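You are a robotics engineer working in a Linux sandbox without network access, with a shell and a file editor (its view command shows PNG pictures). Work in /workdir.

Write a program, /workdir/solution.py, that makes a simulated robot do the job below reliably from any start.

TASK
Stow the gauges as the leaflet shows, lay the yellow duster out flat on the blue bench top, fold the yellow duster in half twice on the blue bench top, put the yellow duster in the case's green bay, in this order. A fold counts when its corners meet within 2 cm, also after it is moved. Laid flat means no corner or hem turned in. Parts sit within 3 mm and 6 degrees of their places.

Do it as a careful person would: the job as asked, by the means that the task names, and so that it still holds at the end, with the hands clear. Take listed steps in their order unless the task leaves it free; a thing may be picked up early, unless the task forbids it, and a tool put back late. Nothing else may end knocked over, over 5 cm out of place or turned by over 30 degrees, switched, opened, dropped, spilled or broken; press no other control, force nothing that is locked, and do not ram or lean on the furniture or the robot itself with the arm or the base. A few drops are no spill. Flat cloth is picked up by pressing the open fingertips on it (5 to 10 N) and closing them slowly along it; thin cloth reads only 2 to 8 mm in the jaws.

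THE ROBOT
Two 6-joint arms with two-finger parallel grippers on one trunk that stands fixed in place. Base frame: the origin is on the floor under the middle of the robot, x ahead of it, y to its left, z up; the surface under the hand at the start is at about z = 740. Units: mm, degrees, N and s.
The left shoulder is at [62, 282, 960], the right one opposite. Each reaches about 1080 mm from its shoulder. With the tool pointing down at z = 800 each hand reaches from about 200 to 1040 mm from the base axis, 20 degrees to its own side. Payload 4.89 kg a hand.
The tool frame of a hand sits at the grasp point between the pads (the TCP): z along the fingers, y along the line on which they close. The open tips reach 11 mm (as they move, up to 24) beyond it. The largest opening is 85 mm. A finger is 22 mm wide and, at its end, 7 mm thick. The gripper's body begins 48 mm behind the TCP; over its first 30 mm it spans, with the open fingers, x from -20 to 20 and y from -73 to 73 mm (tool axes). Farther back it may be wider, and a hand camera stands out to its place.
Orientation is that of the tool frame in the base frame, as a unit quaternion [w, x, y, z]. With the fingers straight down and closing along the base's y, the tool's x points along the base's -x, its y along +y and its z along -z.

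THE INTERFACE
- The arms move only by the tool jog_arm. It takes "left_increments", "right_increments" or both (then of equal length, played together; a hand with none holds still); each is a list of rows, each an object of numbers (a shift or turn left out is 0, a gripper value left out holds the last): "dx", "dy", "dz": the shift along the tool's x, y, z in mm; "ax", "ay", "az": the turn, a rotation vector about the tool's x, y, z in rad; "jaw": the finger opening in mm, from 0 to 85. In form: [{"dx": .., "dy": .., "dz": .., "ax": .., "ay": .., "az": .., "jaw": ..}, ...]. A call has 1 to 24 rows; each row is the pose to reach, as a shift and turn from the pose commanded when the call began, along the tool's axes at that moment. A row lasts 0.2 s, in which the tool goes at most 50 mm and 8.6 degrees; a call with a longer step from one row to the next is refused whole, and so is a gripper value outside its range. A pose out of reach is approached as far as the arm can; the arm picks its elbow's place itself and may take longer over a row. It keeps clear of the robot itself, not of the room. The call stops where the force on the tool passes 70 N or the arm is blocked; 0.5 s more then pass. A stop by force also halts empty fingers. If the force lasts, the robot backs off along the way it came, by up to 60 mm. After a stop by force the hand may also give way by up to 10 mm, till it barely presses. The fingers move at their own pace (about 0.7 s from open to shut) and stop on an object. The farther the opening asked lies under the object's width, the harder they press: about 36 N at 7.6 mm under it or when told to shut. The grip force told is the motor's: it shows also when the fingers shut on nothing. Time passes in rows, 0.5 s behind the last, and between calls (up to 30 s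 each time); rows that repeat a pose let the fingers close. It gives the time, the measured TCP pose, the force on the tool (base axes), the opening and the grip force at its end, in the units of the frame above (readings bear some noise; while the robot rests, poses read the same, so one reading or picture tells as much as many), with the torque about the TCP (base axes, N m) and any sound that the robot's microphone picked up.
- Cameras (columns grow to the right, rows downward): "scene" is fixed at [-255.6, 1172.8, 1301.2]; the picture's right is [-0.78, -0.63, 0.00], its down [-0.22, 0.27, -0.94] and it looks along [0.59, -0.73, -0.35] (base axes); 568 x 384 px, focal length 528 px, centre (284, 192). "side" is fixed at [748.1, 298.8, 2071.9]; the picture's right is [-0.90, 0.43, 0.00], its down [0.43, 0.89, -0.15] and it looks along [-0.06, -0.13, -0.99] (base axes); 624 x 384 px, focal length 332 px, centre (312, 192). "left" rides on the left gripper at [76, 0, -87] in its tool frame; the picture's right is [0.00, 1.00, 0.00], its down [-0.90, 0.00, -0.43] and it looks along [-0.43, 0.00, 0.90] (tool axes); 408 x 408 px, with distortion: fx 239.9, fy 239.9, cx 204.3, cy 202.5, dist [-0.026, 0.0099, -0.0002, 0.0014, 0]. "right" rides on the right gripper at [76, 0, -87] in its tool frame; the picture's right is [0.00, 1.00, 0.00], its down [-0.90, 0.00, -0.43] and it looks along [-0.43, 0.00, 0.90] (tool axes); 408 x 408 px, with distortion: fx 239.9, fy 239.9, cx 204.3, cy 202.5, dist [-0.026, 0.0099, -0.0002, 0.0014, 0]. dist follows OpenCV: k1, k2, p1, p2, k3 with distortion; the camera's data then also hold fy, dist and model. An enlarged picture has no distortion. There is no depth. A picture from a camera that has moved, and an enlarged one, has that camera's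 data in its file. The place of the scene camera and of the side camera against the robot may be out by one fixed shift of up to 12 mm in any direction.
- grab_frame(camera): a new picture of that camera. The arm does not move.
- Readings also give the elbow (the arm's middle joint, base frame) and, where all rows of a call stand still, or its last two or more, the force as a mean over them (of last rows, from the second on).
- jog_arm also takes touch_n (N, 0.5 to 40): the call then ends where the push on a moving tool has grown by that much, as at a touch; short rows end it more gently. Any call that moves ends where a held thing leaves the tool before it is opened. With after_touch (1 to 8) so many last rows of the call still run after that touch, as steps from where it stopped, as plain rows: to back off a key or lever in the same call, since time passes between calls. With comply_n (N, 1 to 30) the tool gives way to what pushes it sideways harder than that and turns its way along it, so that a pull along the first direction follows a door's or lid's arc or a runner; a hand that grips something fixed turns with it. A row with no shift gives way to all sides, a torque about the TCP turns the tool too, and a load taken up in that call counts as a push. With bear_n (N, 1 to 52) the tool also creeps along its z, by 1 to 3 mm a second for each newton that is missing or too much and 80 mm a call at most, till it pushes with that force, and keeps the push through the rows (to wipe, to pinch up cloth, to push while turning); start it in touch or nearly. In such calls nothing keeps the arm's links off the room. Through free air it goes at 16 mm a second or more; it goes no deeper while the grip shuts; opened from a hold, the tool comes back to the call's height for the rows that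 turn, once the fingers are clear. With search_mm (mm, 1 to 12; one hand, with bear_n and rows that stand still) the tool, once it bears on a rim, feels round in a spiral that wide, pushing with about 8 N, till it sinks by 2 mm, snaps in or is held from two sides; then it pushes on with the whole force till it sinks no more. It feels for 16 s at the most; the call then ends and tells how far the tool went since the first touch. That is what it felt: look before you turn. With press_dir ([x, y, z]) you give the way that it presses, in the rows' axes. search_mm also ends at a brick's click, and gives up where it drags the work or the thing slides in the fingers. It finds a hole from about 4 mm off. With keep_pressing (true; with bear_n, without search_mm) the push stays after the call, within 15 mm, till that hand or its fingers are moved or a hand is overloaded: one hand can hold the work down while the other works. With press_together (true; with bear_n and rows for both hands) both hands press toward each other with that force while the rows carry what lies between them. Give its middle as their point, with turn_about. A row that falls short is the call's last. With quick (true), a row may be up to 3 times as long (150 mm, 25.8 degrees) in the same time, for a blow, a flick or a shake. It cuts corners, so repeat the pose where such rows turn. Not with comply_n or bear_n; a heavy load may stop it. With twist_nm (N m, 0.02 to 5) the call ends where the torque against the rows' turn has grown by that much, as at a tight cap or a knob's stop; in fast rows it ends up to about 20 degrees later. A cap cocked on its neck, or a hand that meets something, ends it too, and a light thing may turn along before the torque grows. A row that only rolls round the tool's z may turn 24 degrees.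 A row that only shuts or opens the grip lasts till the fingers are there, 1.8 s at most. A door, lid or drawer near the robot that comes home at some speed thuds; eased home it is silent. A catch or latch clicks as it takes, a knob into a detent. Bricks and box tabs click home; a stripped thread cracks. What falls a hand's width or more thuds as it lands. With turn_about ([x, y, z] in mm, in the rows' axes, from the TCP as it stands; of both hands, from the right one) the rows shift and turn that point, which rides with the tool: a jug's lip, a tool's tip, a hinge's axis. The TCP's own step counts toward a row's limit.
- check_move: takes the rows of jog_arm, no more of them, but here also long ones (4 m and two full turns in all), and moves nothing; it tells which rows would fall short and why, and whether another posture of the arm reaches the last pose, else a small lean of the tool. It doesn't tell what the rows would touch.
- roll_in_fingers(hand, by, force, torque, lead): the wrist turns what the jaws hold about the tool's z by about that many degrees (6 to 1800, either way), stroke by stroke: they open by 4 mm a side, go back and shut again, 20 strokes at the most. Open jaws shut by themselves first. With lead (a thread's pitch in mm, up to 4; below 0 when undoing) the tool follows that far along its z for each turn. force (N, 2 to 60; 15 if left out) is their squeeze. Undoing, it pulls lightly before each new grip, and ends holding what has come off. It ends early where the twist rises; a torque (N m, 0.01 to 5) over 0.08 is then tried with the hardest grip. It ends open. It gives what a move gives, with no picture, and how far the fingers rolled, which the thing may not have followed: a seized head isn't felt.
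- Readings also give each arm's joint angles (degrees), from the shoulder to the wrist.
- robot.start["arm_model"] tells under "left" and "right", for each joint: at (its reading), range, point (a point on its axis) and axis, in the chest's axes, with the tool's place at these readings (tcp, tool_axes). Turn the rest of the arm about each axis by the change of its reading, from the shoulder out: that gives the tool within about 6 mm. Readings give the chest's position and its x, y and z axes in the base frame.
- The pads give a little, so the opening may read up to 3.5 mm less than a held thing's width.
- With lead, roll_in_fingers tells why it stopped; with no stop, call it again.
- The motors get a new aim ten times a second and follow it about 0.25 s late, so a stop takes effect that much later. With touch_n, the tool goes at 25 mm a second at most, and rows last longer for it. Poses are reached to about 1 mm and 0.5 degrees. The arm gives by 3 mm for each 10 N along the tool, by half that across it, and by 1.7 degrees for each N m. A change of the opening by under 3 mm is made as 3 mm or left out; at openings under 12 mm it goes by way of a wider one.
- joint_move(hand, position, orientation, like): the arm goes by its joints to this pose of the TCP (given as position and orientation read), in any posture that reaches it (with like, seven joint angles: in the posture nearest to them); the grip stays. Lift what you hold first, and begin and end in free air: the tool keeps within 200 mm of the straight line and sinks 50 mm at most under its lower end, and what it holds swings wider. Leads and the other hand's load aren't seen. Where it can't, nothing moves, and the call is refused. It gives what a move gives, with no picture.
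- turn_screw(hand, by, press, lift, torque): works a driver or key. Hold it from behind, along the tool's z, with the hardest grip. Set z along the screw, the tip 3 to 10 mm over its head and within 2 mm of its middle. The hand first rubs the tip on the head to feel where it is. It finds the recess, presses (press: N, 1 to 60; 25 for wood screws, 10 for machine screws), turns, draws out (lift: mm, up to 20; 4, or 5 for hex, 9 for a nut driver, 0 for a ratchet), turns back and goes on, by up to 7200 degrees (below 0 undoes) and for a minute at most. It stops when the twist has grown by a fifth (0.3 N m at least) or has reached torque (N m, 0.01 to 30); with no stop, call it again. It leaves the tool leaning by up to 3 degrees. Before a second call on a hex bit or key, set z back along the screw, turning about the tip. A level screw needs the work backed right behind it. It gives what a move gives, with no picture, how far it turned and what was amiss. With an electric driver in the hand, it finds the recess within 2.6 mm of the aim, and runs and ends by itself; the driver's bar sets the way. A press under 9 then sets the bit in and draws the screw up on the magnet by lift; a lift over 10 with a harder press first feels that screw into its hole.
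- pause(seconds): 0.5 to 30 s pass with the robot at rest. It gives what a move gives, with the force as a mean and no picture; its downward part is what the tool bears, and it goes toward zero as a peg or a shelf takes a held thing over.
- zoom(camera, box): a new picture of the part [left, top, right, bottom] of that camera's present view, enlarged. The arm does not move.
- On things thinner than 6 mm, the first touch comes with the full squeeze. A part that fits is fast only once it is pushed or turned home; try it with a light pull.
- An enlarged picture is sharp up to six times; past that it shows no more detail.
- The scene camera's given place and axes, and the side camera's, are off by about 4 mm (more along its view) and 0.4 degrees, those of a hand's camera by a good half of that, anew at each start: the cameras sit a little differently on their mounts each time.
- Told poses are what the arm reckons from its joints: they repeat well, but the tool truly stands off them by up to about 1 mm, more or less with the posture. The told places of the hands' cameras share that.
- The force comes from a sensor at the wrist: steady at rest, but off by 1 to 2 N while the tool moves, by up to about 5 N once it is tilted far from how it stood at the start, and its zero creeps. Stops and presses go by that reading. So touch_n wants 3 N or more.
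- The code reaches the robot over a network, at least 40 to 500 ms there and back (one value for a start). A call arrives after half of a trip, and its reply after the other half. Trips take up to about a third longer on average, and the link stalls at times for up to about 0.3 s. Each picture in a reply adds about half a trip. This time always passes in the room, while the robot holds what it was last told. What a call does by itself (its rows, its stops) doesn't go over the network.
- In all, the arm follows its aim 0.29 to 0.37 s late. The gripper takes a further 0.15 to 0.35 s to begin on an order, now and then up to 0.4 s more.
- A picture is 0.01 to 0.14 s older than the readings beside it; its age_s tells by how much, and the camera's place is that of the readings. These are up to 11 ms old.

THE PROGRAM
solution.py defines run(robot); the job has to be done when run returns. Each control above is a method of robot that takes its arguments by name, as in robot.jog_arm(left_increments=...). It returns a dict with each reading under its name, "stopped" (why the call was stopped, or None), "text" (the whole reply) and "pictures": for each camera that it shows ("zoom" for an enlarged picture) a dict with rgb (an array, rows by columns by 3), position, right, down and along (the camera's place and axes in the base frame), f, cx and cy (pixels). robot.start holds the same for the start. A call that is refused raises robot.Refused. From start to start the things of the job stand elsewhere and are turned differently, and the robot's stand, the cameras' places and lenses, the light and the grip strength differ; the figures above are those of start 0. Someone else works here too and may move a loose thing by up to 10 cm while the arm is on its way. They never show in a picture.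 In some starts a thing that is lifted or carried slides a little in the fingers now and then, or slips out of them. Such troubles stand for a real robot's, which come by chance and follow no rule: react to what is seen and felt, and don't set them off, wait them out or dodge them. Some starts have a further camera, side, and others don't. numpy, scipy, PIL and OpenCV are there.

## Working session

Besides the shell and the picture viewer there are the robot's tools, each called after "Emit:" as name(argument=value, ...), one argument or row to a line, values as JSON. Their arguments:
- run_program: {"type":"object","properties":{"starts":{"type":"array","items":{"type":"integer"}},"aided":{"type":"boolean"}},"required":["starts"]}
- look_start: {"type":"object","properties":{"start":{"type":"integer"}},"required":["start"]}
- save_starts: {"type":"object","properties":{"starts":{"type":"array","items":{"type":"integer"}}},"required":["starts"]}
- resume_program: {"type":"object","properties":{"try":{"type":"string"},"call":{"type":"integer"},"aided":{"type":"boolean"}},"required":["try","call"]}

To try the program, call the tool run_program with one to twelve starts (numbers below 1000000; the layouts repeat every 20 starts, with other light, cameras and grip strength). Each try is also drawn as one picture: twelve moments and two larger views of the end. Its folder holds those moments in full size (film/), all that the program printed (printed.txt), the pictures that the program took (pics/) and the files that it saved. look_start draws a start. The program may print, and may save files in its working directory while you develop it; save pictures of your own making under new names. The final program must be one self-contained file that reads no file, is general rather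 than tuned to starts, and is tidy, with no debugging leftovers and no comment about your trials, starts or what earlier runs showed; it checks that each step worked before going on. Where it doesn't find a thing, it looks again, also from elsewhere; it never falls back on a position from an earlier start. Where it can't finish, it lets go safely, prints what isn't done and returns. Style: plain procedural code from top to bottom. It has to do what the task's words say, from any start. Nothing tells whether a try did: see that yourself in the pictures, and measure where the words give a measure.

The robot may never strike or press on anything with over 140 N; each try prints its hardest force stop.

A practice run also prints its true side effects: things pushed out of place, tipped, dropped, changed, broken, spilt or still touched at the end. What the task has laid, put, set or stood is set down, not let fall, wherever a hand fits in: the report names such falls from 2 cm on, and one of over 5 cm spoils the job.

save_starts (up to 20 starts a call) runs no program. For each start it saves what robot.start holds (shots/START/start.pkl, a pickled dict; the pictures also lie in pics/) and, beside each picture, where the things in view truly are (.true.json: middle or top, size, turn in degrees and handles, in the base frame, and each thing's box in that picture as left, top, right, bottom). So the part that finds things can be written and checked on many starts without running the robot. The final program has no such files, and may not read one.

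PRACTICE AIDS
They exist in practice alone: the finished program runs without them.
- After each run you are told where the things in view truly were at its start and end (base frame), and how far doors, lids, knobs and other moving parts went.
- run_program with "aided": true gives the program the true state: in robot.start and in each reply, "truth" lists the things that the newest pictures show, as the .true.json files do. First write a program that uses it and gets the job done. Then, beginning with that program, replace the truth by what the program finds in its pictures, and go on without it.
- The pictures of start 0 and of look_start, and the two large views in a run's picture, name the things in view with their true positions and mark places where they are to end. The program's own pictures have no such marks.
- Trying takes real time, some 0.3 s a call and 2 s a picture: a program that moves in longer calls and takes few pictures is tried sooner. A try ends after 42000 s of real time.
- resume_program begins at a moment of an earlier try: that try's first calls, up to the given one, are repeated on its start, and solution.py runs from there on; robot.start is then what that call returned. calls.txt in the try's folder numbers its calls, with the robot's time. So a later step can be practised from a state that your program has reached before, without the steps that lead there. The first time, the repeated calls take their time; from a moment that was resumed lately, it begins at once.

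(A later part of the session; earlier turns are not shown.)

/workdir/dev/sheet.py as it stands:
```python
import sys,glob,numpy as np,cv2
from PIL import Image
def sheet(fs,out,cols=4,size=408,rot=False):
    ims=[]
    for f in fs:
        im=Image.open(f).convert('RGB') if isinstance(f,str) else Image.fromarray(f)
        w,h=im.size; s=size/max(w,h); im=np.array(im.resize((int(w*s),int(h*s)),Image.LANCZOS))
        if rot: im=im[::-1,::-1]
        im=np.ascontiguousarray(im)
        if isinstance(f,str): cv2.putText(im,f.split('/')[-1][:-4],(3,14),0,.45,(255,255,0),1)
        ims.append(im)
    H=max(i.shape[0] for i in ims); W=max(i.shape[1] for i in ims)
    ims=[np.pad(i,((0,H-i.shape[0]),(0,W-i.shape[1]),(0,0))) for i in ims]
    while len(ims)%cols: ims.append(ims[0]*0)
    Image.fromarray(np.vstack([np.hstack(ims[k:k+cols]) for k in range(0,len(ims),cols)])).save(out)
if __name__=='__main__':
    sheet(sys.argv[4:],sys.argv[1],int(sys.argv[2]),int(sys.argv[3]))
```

Emit:
run_program(
  starts=[60,62,63,66,69,70,73,76],
  aided=true,
)

```text
start 60: the program ran to its end; ended at 176 s after 114 calls; force stops 0; side effects: none; picture: runs/052_start60/film.png
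truly, at the start (base frame, mm): small setting ring middle [951.0, -281.0, 748.0], turned 18.0 degrees; small master plug middle [671.0, 99.0, 762.0], turned -42.0 degrees; middle setting ring middle [690.0, -266.0, 748.0], turned 68.0 degrees; middle master plug middle [533.0, 42.0, 762.0], turned -50.0 degrees; large setting ring middle [712.0, -359.0, 748.0], turned -179.0 degrees; large master plug middle [598.0, 218.0, 762.0], turned -51.0 degrees; small vee block middle [839.0, 69.0, 755.0], turned -6.0 degrees; small vee block middle [755.0, 74.0, 755.0], turned 121.0 degrees; cylinder square middle [672.0, 142.0, 763.0], turned 0.0 degrees; yellow duster middle [698.0, 438.0, 754.0], its own corners [[749.0, 485.0, 742.0], [801.0, 394.0, 763.0], [651.0, 297.0, 741.0], [611.0, 515.0, 741.0]], 42% lying open; blue bench top top [800.0, 90.0, 740.0], turned -90.0 degrees; case's green bay top [593.0, -120.0, 750.0], turned -90.0 degrees; wooden case middle [665.0, -120.0, 757.0], turned -90.0 degrees; leaflet middle [1024.0, -12.0, 873.0], turned -92.0 degrees
truly, at the end (base frame, mm): small setting ring middle [951.0, -281.0, 748.0], turned 18.0 degrees; small master plug middle [813.0, -59.0, 772.0], turned 48.0 degrees; middle setting ring middle [690.0, -266.0, 748.0], turned 68.0 degrees; middle master plug middle [813.0, -121.0, 772.0], turned -49.0 degrees; large setting ring middle [712.0, -359.0, 748.0], turned -179.0 degrees; large master plug middle [813.0, -182.0, 772.0], turned -51.0 degrees; small vee block middle [839.0, 69.0, 755.0], turned -6.0 degrees; small vee block middle [766.0, -154.0, 765.0], turned 90.0 degrees; cylinder square middle [767.0, -199.0, 773.0], turned 0.0 degrees; yellow duster middle [698.0, 438.0, 754.0], its own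 corners [[749.0, 485.0, 742.0], [801.0, 394.0, 763.0], [651.0, 297.0, 741.0], [611.0, 515.0, 741.0]], 42% lying open; blue bench top top [800.0, 90.0, 740.0], turned -90.0 degrees; case's green bay top [594.0, -120.0, 750.0], turned -90.0 degrees; leaflet middle [1024.0, -12.0, 873.0], turned -92.0 degrees; wooden case middle [666.0, -120.0, 757.0], turned -90.0 degrees
Not done: stow the gauges; spread and fold the duster and put it in the bay (an arm did not get through: fell short).

start 62: the program ran to its end; ended at 535 s after 251 calls; force stops 0; side effects: none; picture: runs/052_start62/film.png
truly, at the start (base frame, mm): small setting ring middle [357.0, -471.0, 748.0], turned 126.0 degrees; small master plug middle [652.0, -37.0, 762.0], turned -32.0 degrees; middle setting ring middle [677.0, -417.0, 748.0], turned -143.0 degrees; middle master plug middle [782.0, 44.0, 762.0], turned 101.0 degrees; large setting ring middle [460.0, -417.0, 748.0], turned -4.0 degrees; large master plug middle [658.0, 90.0, 762.0], turned -133.0 degrees; small vee block middle [746.0, -66.0, 755.0], turned -91.0 degrees; small vee block middle [555.0, -51.0, 755.0], turned 112.0 degrees; cylinder square middle [484.0, -98.0, 763.0], turned 71.0 degrees; yellow duster middle [455.0, 289.0, 756.0], its own corners [[487.0, 356.0, 741.0], [539.0, 242.0, 749.0], [470.0, 154.0, 741.0], [343.0, 365.0, 741.0]], 42% lying open; blue bench top top [650.0, -60.0, 740.0], turned -90.0 degrees; case's green bay top [443.0, -270.0, 750.0], turned -90.0 degrees; wooden case middle [515.0, -270.0, 757.0], turned -90.0 degrees; leaflet middle [881.0, -286.0, 873.0], turned -89.0 degrees
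truly, at the end (base frame, mm): small setting ring middle [568.0, -206.0, 770.0], turned 125.0 degrees; small master plug middle [662.0, -208.0, 772.0], turned -31.0 degrees; middle setting ring middle [567.0, -266.0, 770.0], turned -99.0 degrees; middle master plug middle [662.0, -270.0, 772.0], turned 100.0 degrees; large setting ring middle [568.0, -332.0, 770.0], turned 41.0 degrees; large master plug middle [663.0, -332.0, 772.0], turned -133.0 degrees; small vee block middle [617.0, -236.0, 765.0], turned 90.0 degrees; small vee block middle [617.0, -304.0, 765.0], turned -90.0 degrees; cylinder square middle [617.0, -348.0, 773.0], turned 70.0 degrees; yellow duster middle [467.0, 64.0, 744.0], its own corners [[377.0, 88.0, 742.0], [378.0, 82.0, 741.0], [373.0, 83.0, 745.0], [371.0, 84.0, 744.0]], 27% lying open; blue bench top top [650.0, -60.0, 740.0], turned -90.0 degrees; case's green bay top [444.0, -270.0, 750.0], turned -90.0 degrees; wooden case middle [515.0, -270.0, 757.0], turned -90.0 degrees
Not done: spread and fold the duster and put it in the bay (an arm did not get through: fell short).

start 63: the program ran to its end; ended at 74 s after 51 calls; force stops 1, the hardest at 78 N; side effects: none; picture: runs/052_start63/film.png
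truly, at the start (base frame, mm): small setting ring middle [886.0, -508.0, 748.0], turned -129.0 degrees; small master plug middle [924.0, 8.0, 762.0], turned 84.0 degrees; middle setting ring middle [768.0, -399.0, 748.0], turned 41.0 degrees; middle master plug middle [756.0, -51.0, 762.0], turned -165.0 degrees; large setting ring middle [917.0, -386.0, 748.0], turned -139.0 degrees; large master plug middle [585.0, 102.0, 762.0], turned 139.0 degrees; small vee block middle [878.0, 87.0, 755.0], turned 28.0 degrees; small vee block middle [847.0, 3.0, 755.0], turned 30.0 degrees; cylinder square middle [652.0, -16.0, 763.0], turned 32.0 degrees; yellow duster middle [685.0, 361.0, 757.0], its own corners [[695.0, 430.0, 741.0], [768.0, 355.0, 751.0], [741.0, 236.0, 741.0], [610.0, 389.0, 741.0]], 34% lying open; blue bench top top [850.0, -10.0, 740.0], turned -90.0 degrees; case's green bay top [657.0, -227.0, 750.0], turned -90.0 degrees; wooden case middle [728.0, -226.0, 757.0], turned -90.0 degrees
truly, at the end (base frame, mm): small setting ring middle [886.0, -508.0, 748.0], turned -129.0 degrees; small master plug middle [924.0, 8.0, 762.0], turned 84.0 degrees; middle setting ring middle [768.0, -399.0, 748.0], turned 41.0 degrees; middle master plug middle [756.0, -51.0, 762.0], turned -165.0 degrees; large setting ring middle [917.0, -386.0, 748.0], turned -139.0 degrees; large master plug middle [876.0, -286.0, 772.0], turned 138.0 degrees; small vee block middle [878.0, 87.0, 755.0], turned 28.0 degrees; small vee block middle [847.0, 3.0, 755.0], turned 30.0 degrees; cylinder square middle [652.0, -16.0, 763.0], turned 32.0 degrees; yellow duster middle [685.0, 361.0, 757.0], its own corners [[695.0, 430.0, 741.0], [768.0, 355.0, 751.0], [741.0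, 236.0, 741.0], [610.0, 389.0, 741.0]], 34% lying open; blue bench top top [850.0, -10.0, 740.0], turned -90.0 degrees; case's green bay top [657.0, -227.0, 750.0], turned -89.0 degrees; leaflet middle [1072.0, -126.0, 873.0], turned -92.0 degrees; wooden case middle [728.0, -226.0, 757.0], turned -89.0 degrees
Not done: stow the gauges; spread and fold the duster and put it in the bay (an arm did not get through: fell short).

start 66: the program ran to its end; ended at 2346 s after 1282 calls; force stops 0; side effects: none; picture: runs/052_start66/film.png
truly, at the start (base frame, mm): small setting ring middle [756.0, -338.0, 748.0], turned -141.0 degrees; small master plug middle [690.0, 47.0, 762.0], turned 13.0 degrees; middle setting ring middle [591.0, -418.0, 748.0], turned -70.0 degrees; middle master plug middle [766.0, 48.0, 762.0], turned 90.0 degrees; large setting ring middle [851.0, -337.0, 748.0], turned -168.0 degrees; large master plug middle [568.0, 29.0, 762.0], turned -10.0 degrees; small vee block middle [626.0, 14.0, 755.0], turned 18.0 degrees; small vee block middle [656.0, 128.0, 755.0], turned -72.0 degrees; cylinder square middle [688.0, 181.0, 763.0], turned 135.0 degrees; yellow duster middle [630.0, 411.0, 754.0], its own corners [[686.0, 475.0, 741.0], [710.0, 356.0, 746.0], [607.0, 268.0, 741.0], [510.0, 503.0, 741.0]], 45% lying open; blue bench top top [750.0, 40.0, 740.0], turned -90.0 degrees; case's green bay top [570.0, -160.0, 750.0], turned -88.0 degrees; wooden case middle [641.0, -157.0, 757.0], turned -88.0 degrees
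truly, at the end (base frame, mm): small setting ring middle [690.0, -90.0, 770.0], turned -86.0 degrees; small master plug middle [769.0, -88.0, 784.0], turned 13.0 degrees; middle setting ring middle [693.0, -150.0, 770.0], turned -80.0 degrees; middle master plug middle [788.0, -151.0, 772.0], turned 90.0 degrees; large setting ring middle [695.0, -216.0, 770.0], turned -167.0 degrees; large master plug middle [735.0, -185.0, 768.0], turned 129.0 degrees; small vee block middle [787.0, -212.0, 776.0], turned -45.0 degrees; small vee block middle [634.0, -276.0, 758.0], turned -9.0 degrees; cylinder square middle [745.0, -230.0, 773.0], turned 117.0 degrees; yellow duster middle [630.0, 411.0, 754.0], its own corners [[686.0, 475.0, 741.0], [710.0, 356.0, 746.0], [607.0, 268.0, 741.0], [510.0, 503.0, 741.0]], 45% lying open; blue bench top top [750.0, 40.0, 740.0], turned -90.0 degrees; case's green bay top [569.0, -160.0, 750.0], turned -88.0 degrees
Not done: stow the gauges; spread and fold the duster and put it in the bay (not stowed: small plug, large plug, vee block).

start 69: the program ran to its end; ended at 905 s after 423 calls; force stops 0; side effects: none; picture: runs/052_start69/film.png
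truly, at the start (base frame, mm): small setting ring middle [522.0, -381.0, 748.0], turned -94.0 degrees; small master plug middle [781.0, -261.0, 762.0], turned 179.0 degrees; middle setting ring middle [704.0, -77.0, 748.0], turned -78.0 degrees; middle master plug middle [788.0, -60.0, 762.0], turned 43.0 degrees; large setting ring middle [702.0, -403.0, 748.0], turned 41.0 degrees; large master plug middle [621.0, -71.0, 762.0], turned 115.0 degrees; small vee block middle [712.0, 68.0, 755.0], turned 20.0 degrees; small vee block middle [625.0, 64.0, 755.0], turned 123.0 degrees; cylinder square middle [507.0, -35.0, 763.0], turned 32.0 degrees; yellow duster middle [632.0, 335.0, 754.0], its own corners [[673.0, 406.0, 741.0], [693.0, 323.0, 748.0], [646.0, 191.0, 741.0], [491.0, 367.0, 741.0]], 43% lying open; blue bench top top [700.0, -10.0, 740.0], turned -90.0 degrees; case's green bay top [493.0, -220.0, 750.0], turned -90.0 degrees; wooden case middle [565.0, -220.0, 757.0], turned -90.0 degrees; leaflet middle [928.0, -141.0, 873.0], turned -91.0 degrees
truly, at the end (base frame, mm): small setting ring middle [617.0, -156.0, 770.0], turned -99.0 degrees; small master plug middle [712.0, -158.0, 772.0], turned 180.0 degrees; middle setting ring middle [617.0, -216.0, 770.0], turned -18.0 degrees; middle master plug middle [712.0, -220.0, 772.0], turned 43.0 degrees; large setting ring middle [617.0, -282.0, 770.0], turned 41.0 degrees; large master plug middle [712.0, -282.0, 772.0], turned 114.0 degrees; small vee block middle [666.0, -254.0, 765.0], turned 90.0 degrees; small vee block middle [666.0, -186.0, 765.0], turned -90.0 degrees; cylinder square middle [666.0, -298.0, 773.0], turned 32.0 degrees; yellow duster middle [580.0, 123.0, 752.0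], its own corners [[615.0, 89.0, 741.0], [492.0, 45.0, 741.0], [625.0, 66.0, 774.0], [468.0, 86.0, 741.0]], 29% lying open; blue bench top top [700.0, -10.0, 740.0], turned -90.0 degrees; case's green bay top [493.0, -220.0, 750.0], turned -90.0 degrees; wooden case middle [565.0, -220.0, 757.0], turned -90.0 degrees
Not done: spread and fold the duster and put it in the bay (the duster would not lie flat).

start 70: the program ran to its end; ended at 363 s after 284 calls; force stops 0; side effects: none; picture: runs/052_start70/film.png
truly, at the start (base frame, mm): small setting ring middle [727.0, -362.0, 748.0], turned -158.0 degrees; small master plug middle [556.0, -84.0, 762.0], turned 21.0 degrees; middle setting ring middle [786.0, -272.0, 748.0], turned -39.0 degrees; middle master plug middle [491.0, -71.0, 762.0], turned -105.0 degrees; large setting ring middle [635.0, -513.0, 748.0], turned 117.0 degrees; large master plug middle [689.0, 90.0, 762.0], turned -153.0 degrees; small vee block middle [774.0, -47.0, 755.0], turned -116.0 degrees; small vee block middle [499.0, 37.0, 755.0], turned -168.0 degrees; cylinder square middle [638.0, -63.0, 763.0], turned -112.0 degrees; yellow duster middle [560.0, 357.0, 754.0], its own corners [[590.0, 425.0, 741.0], [656.0, 367.0, 748.0], [596.0, 218.0, 741.0], [395.0, 365.0, 741.0]], 50% lying open; blue bench top top [700.0, -10.0, 740.0], turned -90.0 degrees; case's green bay top [493.0, -220.0, 750.0], turned -90.0 degrees; wooden case middle [565.0, -220.0, 757.0], turned -90.0 degrees; leaflet middle [935.0, -149.0, 873.0], turned -91.0 degrees
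truly, at the end (base frame, mm): small setting ring middle [616.0, -156.0, 770.0], turned -113.0 degrees; small master plug middle [712.0, -158.0, 772.0], turned 22.0 degrees; middle setting ring middle [617.0, -216.0, 770.0], turned -39.0 degrees; middle master plug middle [696.0, -219.0, 784.0], turned -104.0 degrees; large setting ring middle [617.0, -282.0, 770.0], turned 117.0 degrees; large master plug middle [711.0, -282.0, 772.0], turned -153.0 degrees; small vee block middle [666.0, -186.0, 765.0], turned 90.0 degrees; small vee block middle [665.0, -254.0, 765.0], turned -90.0 degrees; cylinder square middle [665.0, -298.0, 773.0], turned -112.0 degrees; yellow duster middle [560.0, 357.0, 754.0], its own corners [[590.0, 425.0, 741.0], [656.0, 367.0, 748.0], [596.0, 218.0, 741.0], [395.0, 365.0, 741.0]], 50% lying open; blue bench top top [700.0, -10.0, 740.0], turned -90.0 degrees; case's green bay top [493.0, -220.0, 750.0], turned -90.0 degrees; wooden case middle [565.0, -220.0, 757.0], turned -90.0 degrees
Not done: stow the gauges; spread and fold the duster and put it in the bay (not stowed: middle plug).

start 73: the program ran to its end; ended at 736 s after 333 calls; force stops 0; side effects: none; picture: runs/052_start73/film.png
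truly, at the start (base frame, mm): small setting ring middle [647.0, -404.0, 748.0], turned 62.0 degrees; small master plug middle [729.0, 137.0, 762.0], turned -73.0 degrees; middle setting ring middle [942.0, -227.0, 748.0], turned 6.0 degrees; middle master plug middle [869.0, 104.0, 762.0], turned 113.0 degrees; large setting ring middle [771.0, -330.0, 748.0], turned -2.0 degrees; large master plug middle [535.0, 1.0, 762.0], turned 177.0 degrees; small vee block middle [755.0, 89.0, 755.0], turned -9.0 degrees; small vee block middle [704.0, 28.0, 755.0], turned -152.0 degrees; cylinder square middle [633.0, -2.0, 763.0], turned -93.0 degrees; yellow duster middle [683.0, 400.0, 753.0], its own corners [[732.0, 451.0, 741.0], [782.0, 382.0, 767.0], [697.0, 270.0, 741.0], [567.0, 397.0, 741.0]], 40% lying open; blue bench top top [800.0, 40.0, 740.0], turned -90.0 degrees; case's green bay top [594.0, -170.0, 750.0], turned -90.0 degrees; wooden case middle [665.0, -170.0, 757.0], turned -90.0 degrees
truly, at the end (base frame, mm): small setting ring middle [718.0, -106.0, 770.0], turned 62.0 degrees; small master plug middle [813.0, -108.0, 772.0], turned -88.0 degrees; middle setting ring middle [718.0, -166.0, 770.0], turned -39.0 degrees; middle master plug middle [813.0, -170.0, 772.0], turned 113.0 degrees; large setting ring middle [718.0, -232.0, 770.0], turned -2.0 degrees; large master plug middle [813.0, -232.0, 772.0], turned 178.0 degrees; small vee block middle [767.0, -205.0, 765.0], turned -90.0 degrees; small vee block middle [767.0, -137.0, 765.0], turned 90.0 degrees; cylinder square middle [767.0, -248.0, 773.0], turned -93.0 degrees; yellow duster middle [623.0, 107.0, 744.0], its own corners [[543.0, 135.0, 741.0], [533.0, 143.0, 745.0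], [530.0, 154.0, 743.0], [543.0, 133.0, 742.0]], 29% lying open; blue bench top top [800.0, 40.0, 740.0], turned -90.0 degrees; case's green bay top [594.0, -170.0, 750.0], turned -90.0 degrees; wooden case middle [666.0, -170.0, 757.0], turned -90.0 degrees; leaflet middle [1004.0, 24.0, 873.0], turned -92.0 degrees
Not done: spread and fold the duster and put it in the bay (an arm did not get through: fell short).

start 76: the program ran to its end; ended at 175 s after 115 calls; force stops 1, the hardest at 82 N; side effects: none; picture: runs/052_start76/film.png
truly, at the start (base frame, mm): small setting ring middle [928.0, -263.0, 748.0], turned 113.0 degrees; small master plug middle [897.0, 168.0, 762.0], turned -120.0 degrees; middle setting ring middle [898.0, -391.0, 748.0], turned 115.0 degrees; middle master plug middle [945.0, -72.0, 762.0], turned 143.0 degrees; large setting ring middle [868.0, 10.0, 748.0], turned 60.0 degrees; large master plug middle [643.0, 22.0, 762.0], turned 16.0 degrees; small vee block middle [863.0, 95.0, 755.0], turned 115.0 degrees; small vee block middle [804.0, -13.0, 755.0], turned -78.0 degrees; cylinder square middle [768.0, 58.0, 763.0], turned -20.0 degrees; yellow duster middle [735.0, 399.0, 754.0], its own corners [[778.0, 445.0, 741.0], [819.0, 335.0, 773.0], [696.0, 254.0, 741.0], [628.0, 495.0, 741.0]], 47% lying open; blue bench top top [850.0, 40.0, 740.0], turned -90.0 degrees; case's green bay top [643.0, -170.0, 750.0], turned -90.0 degrees; wooden case middle [715.0, -170.0, 757.0], turned -90.0 degrees
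truly, at the end (base frame, mm): small setting ring middle [928.0, -263.0, 748.0], turned 113.0 degrees; small master plug middle [845.0, -108.0, 784.0], turned -116.0 degrees; middle setting ring middle [898.0, -391.0, 748.0], turned 115.0 degrees; middle master plug middle [862.0, -170.0, 772.0], turned 142.0 degrees; large setting ring middle [868.0, 10.0, 748.0], turned 60.0 degrees; large master plug middle [862.0, -232.0, 772.0], turned 16.0 degrees; small vee block middle [863.0, 95.0, 755.0], turned 115.0 degrees; small vee block middle [804.0, -13.0, 755.0], turned -78.0 degrees; cylinder square middle [768.0, 58.0, 763.0], turned -20.0 degrees; yellow duster middle [735.0, 399.0, 754.0], its own corners [[778.0, 445.0, 741.0], [819.0, 335.0, 773.0], [696.0, 254.0, 741.0], [628.0, 495.0, 741.0]], 47% lying open; blue bench top top [850.0, 40.0, 740.0], turned -90.0 degrees; case's green bay top [644.0, -170.0, 750.0], turned -90.0 degrees; wooden case middle [715.0, -170.0, 757.0], turned -90.0 degrees
Not done: stow the gauges; spread and fold the duster and put it in the bay (an arm did not get through: fell short).
```

```bash
cd /workdir; for s in 60 63 76; do echo == $s; cut -c1-220 runs/052_start$s/log.txt | tail -9; tail -6 runs/052_start$s/calls.txt; done; echo; grep -h push runs/052_start*/log.txt | cut -c1-90 | awk '{$1="";$2="";print}' | tr '\n' ';' | cut -c1-4200
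```

```text
== 60
[89 130s] push [ 0.09 -0.19 -0.  ] [-1.6, 0.0, 5.8] None
[93 137s] identify [760.37  75.17] 0.9 vee block [755.25  73.88 121.14]
[93 137s] grip vee block right -58.86 0.0 28.0 36.69
[97 145s] held vee block w 28.1 [ 0.23  0.04 -0.   -0.  ] 0.82
[100 149s] held vee block w 28.1 [-0.22  0.18 -0.   -0.  ] 0.78
[101 149s] case [ 665.16 -120.86    0.33] 0.99 189
[104 155s] push [ 0.27  0.01 -0.19] [-1.2, 1.0, 3.3] None
[108 162s] identify [843.27  71.81] 0.86 vee block [839.01  68.88 174.78]
[108 162s] grip vee block left -5.22 0.0 28.0 23.88
109 164.1 s jog_arm
110 165.6 s jog_arm
111 169.7 s jog_arm
112 170.9 s pause
113 174.7 s jog_arm
114 175.6 s jog_arm
== 63
[28 33s] survey 502.5 [ 728.22 -226.63    0.56] [ 978.58 -123.56   -2.15] 10
[30 37s] identify [585.03 101.19] 0.9 large plug [585.08 101.09   0.  ]
[30 37s] grip large plug right 0.0 0.0 15.0 38.0
[34 42s] held large plug w 14.7 [ 0.08 -0.9   0.   -0.  ] 0.81
[37 48s] held large plug w 14.7 [-0.   0.8 -0.  -0. ] 0.78
[38 48s] case [ 728.22 -226.57    0.55] 1.0 234
[41 54s] push [0.4  0.44 0.1 ] [-2.0, 0.2, 5.8] None
[45 60s] identify [921.74   6.73] 0.88 small plug [924.61   7.01   0.  ]
[45 60s] grip small plug left 0.0 -24.0 15.0 21.0
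46 61.7 s jog_arm
47 63.3 s jog_arm
48 67.0 s jog_arm
49 68.1 s pause
50 69.8 s jog_arm
51 73.9 s jog_arm
== 76
[88 130s] set down middle plug [684.6  -4.1 791.3] 14.7 stopped in row 11 (right hand): the force on the tool changed by as much as
[92 135s] identify [694.68  -4.68] 0.88 middle plug [694.91  -4.79   0.  ]
[92 135s] grip middle plug right 0.0 0.0 15.0 38.0
[96 140s] held middle plug w 14.7 [ 0.43 -0.53 -0.   -0.  ] 0.8
[99 145s] held middle plug w 14.7 [-0.15 -0.02  0.   -0.  ] 0.76
[100 145s] case [ 715.08 -172.79    0.38] 0.98 240
[105 154s] push [-0.34  0.06  0.1 ] [-2.9, 0.3, 7.0] None
[109 160s] identify [872.22  97.41] 0.83 vee block [862.21  94.28 114.83]
[109 160s] grip vee block left -65.17 0.0 28.0 22.55
110 162.8 s jog_arm
111 164.3 s jog_arm
112 167.5 s jog_arm
113 168.7 s pause
114 170.4 s jog_arm
115 174.6 s jog_arm

  push [-0.1 -0.11 -0.1 ] [-1.9, -0.2, 4.3] None;  push [-0.42 0.26 0.1 ] [-0.8, -0.6, 4.1] None;  push [-0. -0.41 -0.3 ] [-2.1, 1.1, 4.4] None;  push [ 0.09 -0.19 -0. ] [-1.6, 0.0, 5.8] None;  push [ 0.27 0.01 -0.19] [-1.2, 1.0, 3.3] None;  push [-0.15 -0.16 -0.2 ] [-2.2, 0.5, 4.7] None;  push [-0.04 0.31 -0.1 ] [-1.1, -0.4, 5.0] None;  push [-0.32 0.01 0.01] [-1.5, 0.0, 5.3] None;  push [ 0.35 -0.46 0.2 ] [-1.8, 0.0, 5.8] None;  push [-0.16 0.07 11.7 ] [0.1, 0.3, 1.2] stop;  push [ 0.27 0.35 -0.2 ] [-1.6, -0.2, 5.2] None;  push [-1. 0.03 0.29] [-3.2, 0.3, 7.7] None;  push [-0.66 -0.31 -0.13] [-3.4, -2.8, 6.1] None;  push [-0.17 -0.41 -0.12] [-2.6, -1.1, 8.0] None;  push [ 0.1 -0.38 -0.5 ] [-1.3, 0.8, 5.1] None;  push [0.4 0.44 0.1 ] [-2.0, 0.2, 5.8] None;  push [0.64 0.13 0.26] [-1.8, -0.2, 5.3] None;  push [1.26 0.04 9.68] [1.2, 0.9, 1.6] stop;  push [ 0.01 0.43 -0.09] [-0.2, -0.1, 3.8] None;  push [ 0.66 -0.23 0.2 ] [-1.9, -0.1,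 5.7] None;  push [0.34 0.07 0.59] [-0.2, 0.1, 6.4] None;  push [ 0.14 -0.04 0.09] [-2.2, -0.6, 7.4] None;  push [ 0.26 0.04 -0.22] [-2.3, 0.3, 4.4] None;  push [ 0.1 -0.48 0. ] [-2.2, -0.7, 6.5] None;  push [0.25 0.2 0. ] [-2.9, -0.3, 6.6] None;  push [ 0.39 0.16 -1. ] [-1.0, -0.5, 4.4] None;  push [0.11 0.25 0.31] [-1.2, -0.4, 5.2] None;  push [-0.08 0.28 0.31] [-2.0, -2.1, 6.9] None;  push [-0.02 0.23 -0. ] [-2.4, -0.9, 8.1] None;  push [-0.02 -0.25 -0.06] [-0.7, -0.8, 5.0] None;  push [ 0.48 -0.2 -0.1 ] [-0.8, -0.5, 4.3] None;  push [ 0.03 0.14 -0.48] [-0.8, -0.8, 4.6] None;  push [ 0.66 -0.34 8.2 ] [1.3, 0.2, -0.3] stop;  push [0.62 0.03 1.86] [-1.5, -0.4, 10.7] None;  push [0.34 0.19 0. ] [-1.2, -1.1, 6.9] None;  push [ 0.04 0.11 -0.2 ] [-0.3, -0.6, 5.9] None;  push [ 0.07 -0.07 0.1 ] [-0.5, -0.4, 5.8] None;  push [ 0.1 -0.34 0. ] [-1.4, -1.5, 5.2] None;  push [-0.03 0.13 0.1 ] [1.8, -1.8, 4.8] None;  push [ 0.3 0.05 -0.3 ] [0.1, -1.0, 4.2] None;  push [0.16 0.22 0.11] [-1.4, -1.1, 6.9] None;  push [ 0.14 0.03 -0.01] [-0.8, -1.0, 7.0] None;  push [-0.39 -0.38 -0.2 ] [-1.7, -0.4, 4.1] None;  push [-0.25 0.21 0.1 ] [-1.3, -0.3, 3.2] None;  push [-0.39 -0.05 -0. ] [-2.6, -0.5, 3.9] None;  push [ 0.36 0.39 -0.21] [-2.0, -1.1, 5.8] None;  push [ 0.4 -0.01 -0.21] [-0.5, -0.3, 3.7] None;  push [-0.14 0.43 -0.11] [-1.3, -1.1, 4.0] None;  push [-0.19 -0.01 0.1 ] [-1.1, -0.5, 4.1] None;  push [ 0.37 0.06 -0.2 ] [-1.7, -0.9, 3.2] None;  push [-0.18 0.34 -0.01] [-5.3, 1.1, 6.2] None;  push [ 2.78 -0.1 5.8 ] [3.0, -0.1, 15.5] None;  push [-0.1 0.13 -0.08] [-1.6, 0.3, 6.3] None;  push [-0.03 -0.53 -0.1 ] [-2.3, 0.0, 3.7] None;  push [-0.34 0.06 0.1 ] [-2.9, 0.3, 7.0] None;
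```

```bash
cd /workdir && ls runs/052_start63/film runs/052_start76/film runs/052_start60/film | tr '\n' ' '; python3 dev/sheet.py v/a.png 3 568 $(ls runs/052_start63/film/*.png | tail -3) $(ls runs/052_start76/film/*.png | tail -3)
```

```text
runs/052_start60/film: 00_0s.png 01_13s.png 02_32s.png 03_45s.png 04_61s.png 05_74s.png 06_90s.png 07_104s.png 08_123s.png 09_137s.png 10_164s.png 11_176s.png  runs/052_start63/film: 00_0s.png 01_6s.png 02_12s.png 03_23s.png 04_29s.png 05_37s.png 06_42s.png 07_48s.png 08_55s.png 09_67s.png 10_74s.png 11_74s.png  runs/052_start76/film: 00_0s.png 01_11s.png 02_29s.png 03_42s.png 04_55s.png 05_75s.png 06_89s.png 07_108s.png 08_121s.png 09_135s.png 10_160s.png 11_175s.png 
```

View /workdir/v/a.png

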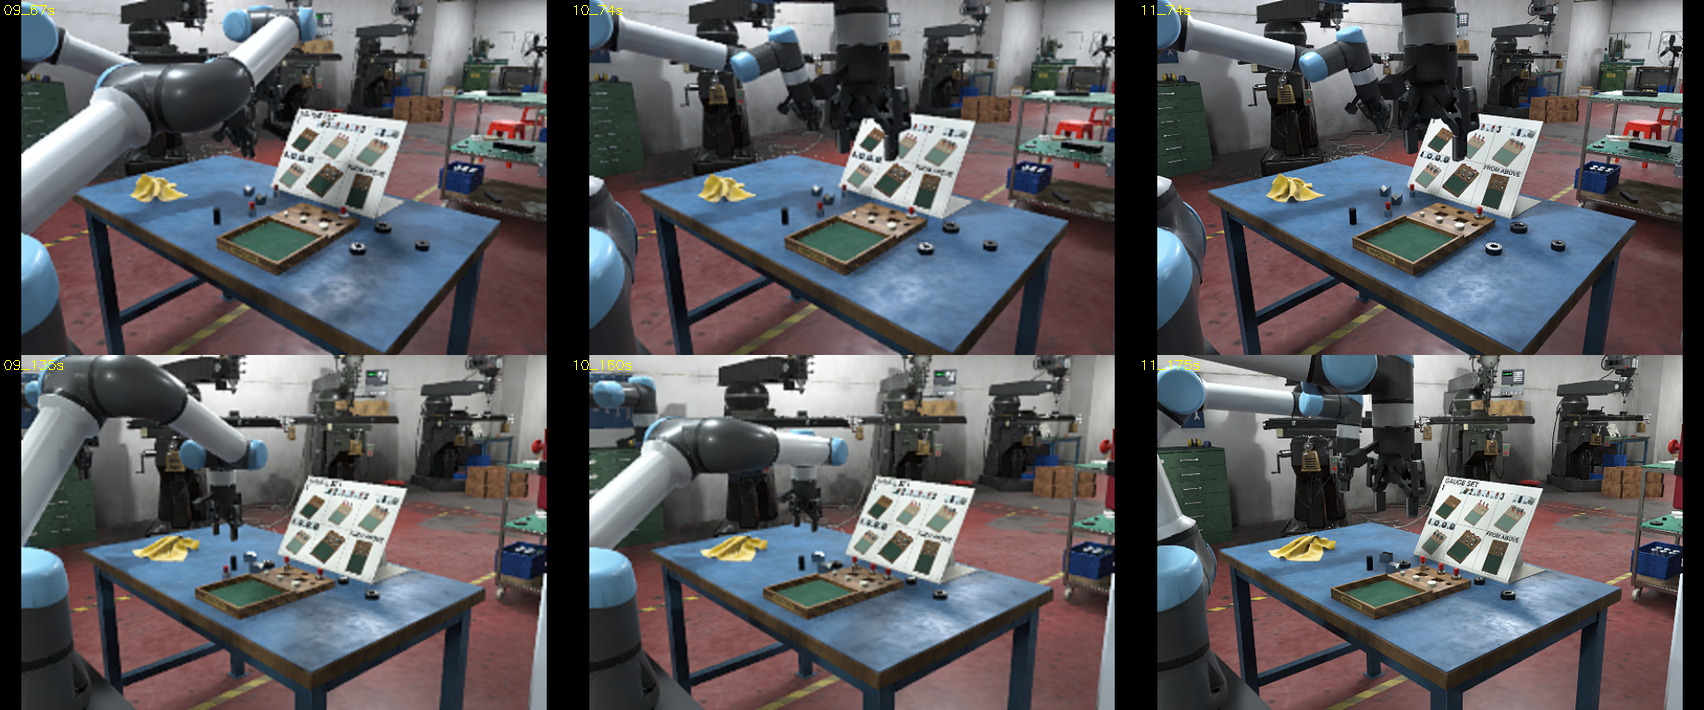

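```bash
cd /workdir && for s in 70 76 66; do echo == $s; grep -v "identify\|nothing at\|survey\|seat " runs/052_start$s/log.txt | cut -c1-250 | grep -B7 -A1 "LOST\|rigid\|FAILED\|lifted" | head -${N:-62}; done
```

```text
== 70
[24 24s] case [ 563.22 -220.47    0.01] 0.93 331
[26 27s] case [ 564.76 -220.09   -0.19] 0.66 537
[28 30s] case [ 566.47 -219.15   -0.21] 0.93 383
[28 30s] calibration [ 564.8  -219.22   -0.11    1.93    0.68   -1.87    0.12   -0.04   -0.02] 1.0
[30 33s] grip large plug right 0.0 0.0 15.0 38.0
[33 39s] GRIP FAILED 5.6 [ 0.12 -0.29 -0.18] None
[37 44s] grip middle plug right 0.0 0.0 15.0 38.0
[41 48s] held middle plug w 14.8 [-0.73  0.35 -0.   -0.  ] 0.81
[44 52s]   rigid [ 0.32 -0.22 -0.    0.  ] 0.67
[44 52s] held middle plug w 14.8 [-1.02 -0.32  1.48 -1.19] 0.8
[45 52s] case [ 565.13 -219.24   -0.11] 1.0 248
[47 57s] push [ 0.66 -0.34  8.2 ] [1.3, 0.2, -0.3] stop
[50 60s]   rigid [-2.14  0.18 -0.    0.  ] 0.57
[50 60s] held middle plug w 14.8 [-9.09 -0.03  7.56  0.78] 0.77
== 76
[28 32s] case [ 715.48 -173.09    0.03] 0.69 388
[28 32s] calibration [ 714.99 -172.55    0.4    -0.54    0.14    3.02   -0.02    0.26   -0.38] 1.0
[31 40s] grip small plug left 0.0 0.0 15.0 24.0
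[35 45s] held small plug w 14.7 [-0.92  0.79 -0.   -0.  ] 0.87
[39 53s] set down small plug [709.5 127.3 789.6] 14.7 stopped in row 11 (left hand): the force on the tool changed by as much as 
[45 65s] grip small plug right 0.0 0.0 15.0 38.0
[49 71s] held small plug w 14.7 [ 0.93 -0.86 -0.   -0.  ] 0.76
[52 75s]   rigid [-0.12  0.32 -0.    0.  ] 0.68
[52 75s] held small plug w 14.7 [-1.93  0.37  1.95 -1.76] 0.82
[53 75s] case [ 715.48 -172.77    0.38] 0.98 176
[56 82s] push [ 2.78 -0.1   5.8 ] [3.0, -0.1, 15.5] None
[59 84s]   rigid [-4.56 -0.05  0.    0.  ] 0.61
[59 84s] held small plug w 14.7 [-10.92  -0.15   6.83  -1.8 ] 0.83
== 66
[24 36s] case [ 643.49 -154.      1.94] 0.63 318
[26 40s] case [ 639.88 -156.51    2.39] 0.61 515
[28 45s] case [ 639.46 -158.8     2.55] 0.67 388
[28 45s] calibration [ 641.64 -156.82    2.14   -0.85    1.73    4.39    0.19   -0.28    0.23] 1.0
[30 49s] grip middle plug right 0.0 0.0 15.0 38.0
[34 56s] held middle plug w 14.9 [-0.53  0.14 -0.    0.  ] 0.74
[37 62s]   rigid [-0.33 -0.04  0.   -0.  ] 0.7
[37 62s] held middle plug w 14.9 [-0.15  0.02 -0.05 -1.85] 0.76
[38 62s] case [ 642.04 -156.58    2.11] 0.99 248
[43 74s] push [0.64 0.13 0.26] [-1.8, -0.2, 5.3] None
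[47 81s] grip small plug right 0.0 0.0 15.0 38.0
[51 88s] held small plug w 14.9 [-0.02  0.16 -0.    0.  ] 0.74
[54 93s]   rigid [ 0.27  0.08 -0.   -0.  ] 0.69
[54 93s] held small plug w 14.9 [-0.81  0.06  1.2  -1.48] 0.83
[55 93s] case [ 640.86 -156.37    2.11] 0.99 167
[57 100s] push [1.26 0.04 9.68] [1.2, 0.9, 1.6] stop
[60 103s]   rigid [-1.75 -0.29 -0.    0.  ] 0.57
[60 103s] held small plug w 14.9 [-10.99  -0.08  10.47  -2.08] 0.78
[61 103s] case [ 640.97 -156.67    2.13] 0.99 165
[66 114s] push [ 0.01  0.43 -0.09] [-0.2, -0.1, 3.8] None
[70 121s] grip large plug right 0.0 0.0 15.0 38.0
[74 129s] held large plug w 14.9 [-0.36  0.42 -0.    0.  ] 0.77
[76 135s] LOST large plug [ 790.6 -213.7  856.6] 5.9 stopped in row 10 (right hand): the held thing left the tool; the commanded
[77 135s] TRUTH lost {'centre': [630.0, 411.0, 754.0], 'top_z': 787.0, 'own_corners': [[686.0, 475.0, 741.0], [710.0, 356.0, 746.0], [607.0, 268.0, 741.0], [510.0, 503.0, 741.0]], 'lies_open': 0.45}
[181 302s] grip cylinder square right 15.0 0.0 19.6 37.67
[185 311s] held cylinder square w 20.0 [-0.18  0.08 -0.    0.  ] 0.87
[188 318s] held cylinder square w 20.0 [-0.62  0.04 -0.    0.  ] 0.85
[189 318s] case [ 641.47 -156.64    2.14] 0.85 200
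[191 326s] push [ 0.66 -0.23  0.2 ] [-1.9, -0.1, 5.7] None
[195 333s] grip vee block right -72.57 0.0 28.0 36.39
[199 342s] held vee block w 28.1 [-0.62  0.57  0.   -0.  ] 0.82
[200 345s] lifted [ 0.1 -0.5 67.5] 19.7 stopped in row 3 (right hand): the held thing left the tool; the commanded 
[200 345s] LOST vee block [656.9 128.1 846.9] 19.7 stopped in row 3 (right hand): the held thing left the tool; the commanded 
[201 345s] TRUTH lost {'centre': [630.0, 411.0, 754.0], 'top_z': 787.0, 'own_corners': [[686.0, 475.0, 741.0], [710.0, 356.0, 746.0], [607.0, 268.0, 741.0], [510.0, 503.0, 741.0]], 'lies_open': 0.45}
--
[239 420s] grip vee block right -0.19 0.0 28.0 38.0
[243 428s] held vee block w 28.1 [-0.18 -0.32 -0.   -0.  ] 0.79
[246 435s] held vee block w 28.1 [0.18 1.03 0.   0.  ] 0.76
[247 435s] case [ 640.67 -157.26    2.03] 1.0 181
[252 448s] set down vee block [ 662.8 -325.7  777.7] 28.4 stopped in row 10 (right hand): the force on the tool changed by as much as
[256 454s] grip vee block right -0.15 0.0 28.0 38.0
[260 462s] held vee block w 28.1 [-0.1   0.24  0.   -0.  ] 0.81
[261 465s] lifted [-0.3  1.1 68.2] 18.9 stopped in row 3 (right hand): the held thing left the tool; the commanded 
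[261 465s] LOST vee block [ 662.4 -325.7  846.7] 18.9 stopped in row 3 (right hand): the held thing left the tool; the commanded 
[262 465s] TRUTH lost {'centre': [630.0, 411.0, 754.0], 'top_z': 787.0, 'own_corners': [[686.0, 475.0, 741.0], [710.0, 356.0, 746.0], [607.0, 268.0, 741.0], [510.0, 503.0, 741.0]], 'lies_open': 0.45}
[266 471s] grip vee block right 0.47 0.0 28.0 37.99
[270 478s] held vee block w 28.1 [-0.8  -0.09 -0.   -0.  ] 0.82
[273 484s] held vee block w 28.1 [ 0.22  0.93 -0.   -0.  ] 0.77
[274 484s] case [ 640.65 -157.42    2.01] 1.0 181
[277 493s] LOST vee block [ 663.7 -326.3  846. ] 18.9 stopped in row 13 (right hand): the held thing left the tool; the commanded
[278 493s] TRUTH lost {'centre': [630.0, 411.0, 754.0], 'top_z': 787.0, 'own_corners': [[686.0, 475.0, 741.0], [710.0, 356.0, 746.0], [607.0, 268.0, 741.0], [510.0, 503.0, 741.0]], 'lies_open': 0.45}
--
[320 572s] grip vee block right -0.21 0.0 28.0 38.0
[324 579s] held vee block w 28.1 [-0.35  0.26  0.   -0.  ] 0.79
[327 585s] held vee block w 28.1 [ 0.56  0.5  -0.   -0.  ] 0.75
[328 585s] case [ 640.82 -157.21    2.05] 1.0 183
[333 599s] set down vee block [743.5  16.6 782.2] 28.1 stopped in row 10 (right hand): the force on the tool changed by as much as
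[337 605s] grip vee block right -0.26 0.0 28.0 37.99
[341 612s] held vee block w 28.1 [-0.36  0.1  -0.   -0.  ] 0.81
[342 614s] lifted [ 0.3 -0.5 68.6] 19.2 stopped in row 3 (right hand): the held thing left the tool; the commanded 
[342 614s] LOST vee block [743.1  16.4 847.1] 19.2 stopped in row 3 (right hand): the held thing left the tool; the commanded 
[343 614s] TRUTH lost {'centre': [630.0, 411.0, 754.0], 'top_z': 787.0, 'own_corners': [[686.0, 475.0, 741.0], [710.0, 356.0, 746.0], [607.0, 268.0, 741.0], [510.0, 503.0, 741.0]], 'lies_open': 0.45}
```

```bash
cd /workdir && grep -v "identify\|nothing at\|survey\|seat \|TRUTH" runs/052_start66/log.txt | cut -c1-190 | awk -F'[][ ]' '$2>=200' | head -75; sed -n 246,253p runs/052_start66/calls.txt; python3 dev/sheet.py v/a.png 4 420 $(ls runs/052_start66/d*lost.jpg | head -8)
```

```text
[200 345s] lifted [ 0.1 -0.5 67.5] 19.7 stopped in row 3 (right hand): the held thing left the tool; the commanded 
[200 345s] LOST vee block [656.9 128.1 846.9] 19.7 stopped in row 3 (right hand): the held thing left the tool; the commanded 
[205 352s] grip vee block right -67.89 0.0 28.0 36.49
[209 361s] held vee block w 28.1 [-0.6   0.59 -0.   -0.  ] 0.79
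[212 367s] held vee block w 28.1 [ 0.08  0.3  -0.   -0.  ] 0.79
[213 367s] case [ 640.49 -157.41    2.03] 0.97 181
[218 381s] set down vee block [ 661.6 -328.8  777.3] 28.1 stopped in row 12 (right hand): the force on the tool changed by as much as
[222 387s] grip vee block right -0.1 0.0 28.0 38.0
[226 395s] held vee block w 28.1 [-0.48 -0.22  0.   -0.  ] 0.82
[229 401s] held vee block w 28.1 [-0.23  0.81 -0.   -0.  ] 0.8
[230 401s] case [ 640.41 -157.29    2.07] 0.98 180
[235 414s] set down vee block [ 661.7 -325.5  777.1] 28.1 stopped in row 12 (right hand): the force on the tool changed by as much as
[239 420s] grip vee block right -0.19 0.0 28.0 38.0
[243 428s] held vee block w 28.1 [-0.18 -0.32 -0.   -0.  ] 0.79
[246 435s] held vee block w 28.1 [0.18 1.03 0.   0.  ] 0.76
[247 435s] case [ 640.67 -157.26    2.03] 1.0 181
[252 448s] set down vee block [ 662.8 -325.7  777.7] 28.4 stopped in row 10 (right hand): the force on the tool changed by as much as
[256 454s] grip vee block right -0.15 0.0 28.0 38.0
[260 462s] held vee block w 28.1 [-0.1   0.24  0.   -0.  ] 0.81
[261 465s] lifted [-0.3  1.1 68.2] 18.9 stopped in row 3 (right hand): the held thing left the tool; the commanded 
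[261 465s] LOST vee block [ 662.4 -325.7  846.7] 18.9 stopped in row 3 (right hand): the held thing left the tool; the commanded 
[266 471s] grip vee block right 0.47 0.0 28.0 37.99
[270 478s] held vee block w 28.1 [-0.8  -0.09 -0.   -0.  ] 0.82
[273 484s] held vee block w 28.1 [ 0.22  0.93 -0.   -0.  ] 0.77
[274 484s] case [ 640.65 -157.42    2.01] 1.0 181
[277 493s] LOST vee block [ 663.7 -326.3  846. ] 18.9 stopped in row 13 (right hand): the held thing left the tool; the commanded
[286 505s] grip vee block right 17.71 0.0 28.0 37.61
[290 512s] held vee block w 28.1 [-0.66  0.02  0.    0.  ] 0.92
[293 519s] held vee block w 28.1 [-0.06  0.94 -0.   -0.  ] 0.79
[294 519s] case [ 640.65 -157.2     2.04] 0.98 180
[299 532s] set down vee block [739.4  16.5 779. ] 28.4 stopped in row 11 (right hand): the force on the tool changed by as much as
[303 538s] grip vee block right -0.12 0.0 28.0 38.0
[307 546s] held vee block w 28.1 [-0.55  0.   -0.   -0.  ] 0.8
[310 552s] held vee block w 28.1 [ 0.24  0.68 -0.   -0.  ] 0.78
[311 552s] case [ 640.76 -157.29    2.04] 0.99 181
[316 566s] set down vee block [742.5  14.1 778. ] 28.1 stopped in row 11 (right hand): the force on the tool changed by as much as
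[320 572s] grip vee block right -0.21 0.0 28.0 38.0
[324 579s] held vee block w 28.1 [-0.35  0.26  0.   -0.  ] 0.79
[327 585s] held vee block w 28.1 [ 0.56  0.5  -0.   -0.  ] 0.75
[328 585s] case [ 640.82 -157.21    2.05] 1.0 183
[333 599s] set down vee block [743.5  16.6 782.2] 28.1 stopped in row 10 (right hand): the force on the tool changed by as much as
[337 605s] grip vee block right -0.26 0.0 28.0 37.99
[341 612s] held vee block w 28.1 [-0.36  0.1  -0.   -0.  ] 0.81
[342 614s] lifted [ 0.3 -0.5 68.6] 19.2 stopped in row 3 (right hand): the held thing left the tool; the commanded 
[342 614s] LOST vee block [743.1  16.4 847.1] 19.2 stopped in row 3 (right hand): the held thing left the tool; the commanded 
[347 620s] grip vee block right -2.7 0.0 28.0 37.94
[351 628s] held vee block w 28.1 [-0.25 -0.1   0.   -0.  ] 0.82
[354 635s]   rigid [ 2.8   0.81 -0.   -0.  ] 0.53
[354 635s] held vee block w 28.1 [ 0.44  0.83  4.66 -0.72] 0.79
[355 635s] case [ 640.71 -157.18    2.08] 0.99 177
[360 648s] set down vee block [740.2  17.2 782.4] 28.4 stopped in row 11 (right hand): the force on the tool changed by as much as
[364 654s] grip vee block right -0.58 0.0 28.0 37.99
[368 661s] held vee block w 28.1 [-0.44 -0.17 -0.   -0.  ] 0.8
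[371 668s]   rigid [ 2.08  0.49  0.   -0.  ] 0.64
[371 668s] held vee block w 28.1 [0.57 0.43 3.04 0.04] 0.78
[372 668s] case [ 640.62 -157.21    2.04] 0.99 178
[377 681s] set down vee block [739.9  16.6 781.1] 28.1 stopped in row 11 (right hand): the force on the tool changed by as much as
[381 687s] grip vee block right -0.44 0.0 28.0 37.99
[385 695s] held vee block w 28.1 [-0.17 -0.26  0.   -0.  ] 0.82
[388 701s] held vee block w 28.1 [ 0.4   0.59  0.   -0.  ] 0.79
[389 701s] case [ 640.51 -157.18    2.05] 0.99 181
[394 715s] set down vee block [742.7  16.9 778.5] 28.1 stopped in row 11 (right hand): the force on the tool changed by as much as
[398 720s] grip vee block right -0.22 0.0 28.0 38.0
[402 728s] held vee block w 28.1 [-0.46 -0.01 -0.   -0.  ] 0.81
[405 734s] held vee block w 28.1 [ 0.88  0.68 -0.   -0.  ] 0.78
[406 734s] case [ 640.71 -157.12    2.06] 0.99 181
[411 748s] set down vee block [740.8  16.6 778.8] 28.1 stopped in row 11 (right hand): the force on the tool changed by as much as
[415 754s] grip vee block right -0.04 0.0 28.0 38.0
[419 762s] held vee block w 28.1 [-0.06 -0.13 -0.   -0.  ] 0.81
[422 768s] held vee block w 28.1 [ 0.11  0.74 -0.   -0.  ] 0.77
[423 768s] case [ 640.92 -157.31    2.08] 1.0 181
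[428 782s] set down vee block [740.7  16.8 778.6] 28.1 stopped in row 11 (right hand): the force on the tool changed by as much as
[432 788s] grip vee block right -0.35 0.0 28.0 37.99
[436 796s] held vee block w 28.1 [-0.42  0.05  0.   -0.  ] 0.81
[439 802s] held vee block w 28.1 [ 0.66  0.35 -0.   -0.  ] 0.77
246 435.2 s zoom
247 435.9 s zoom
248 438.1 s jog_arm
249 439.6 s jog_arm
250 443.7 s jog_arm
251 445.3 s jog_arm
252 448.4 s jog_arm
253 450.0 s jog_arm
```

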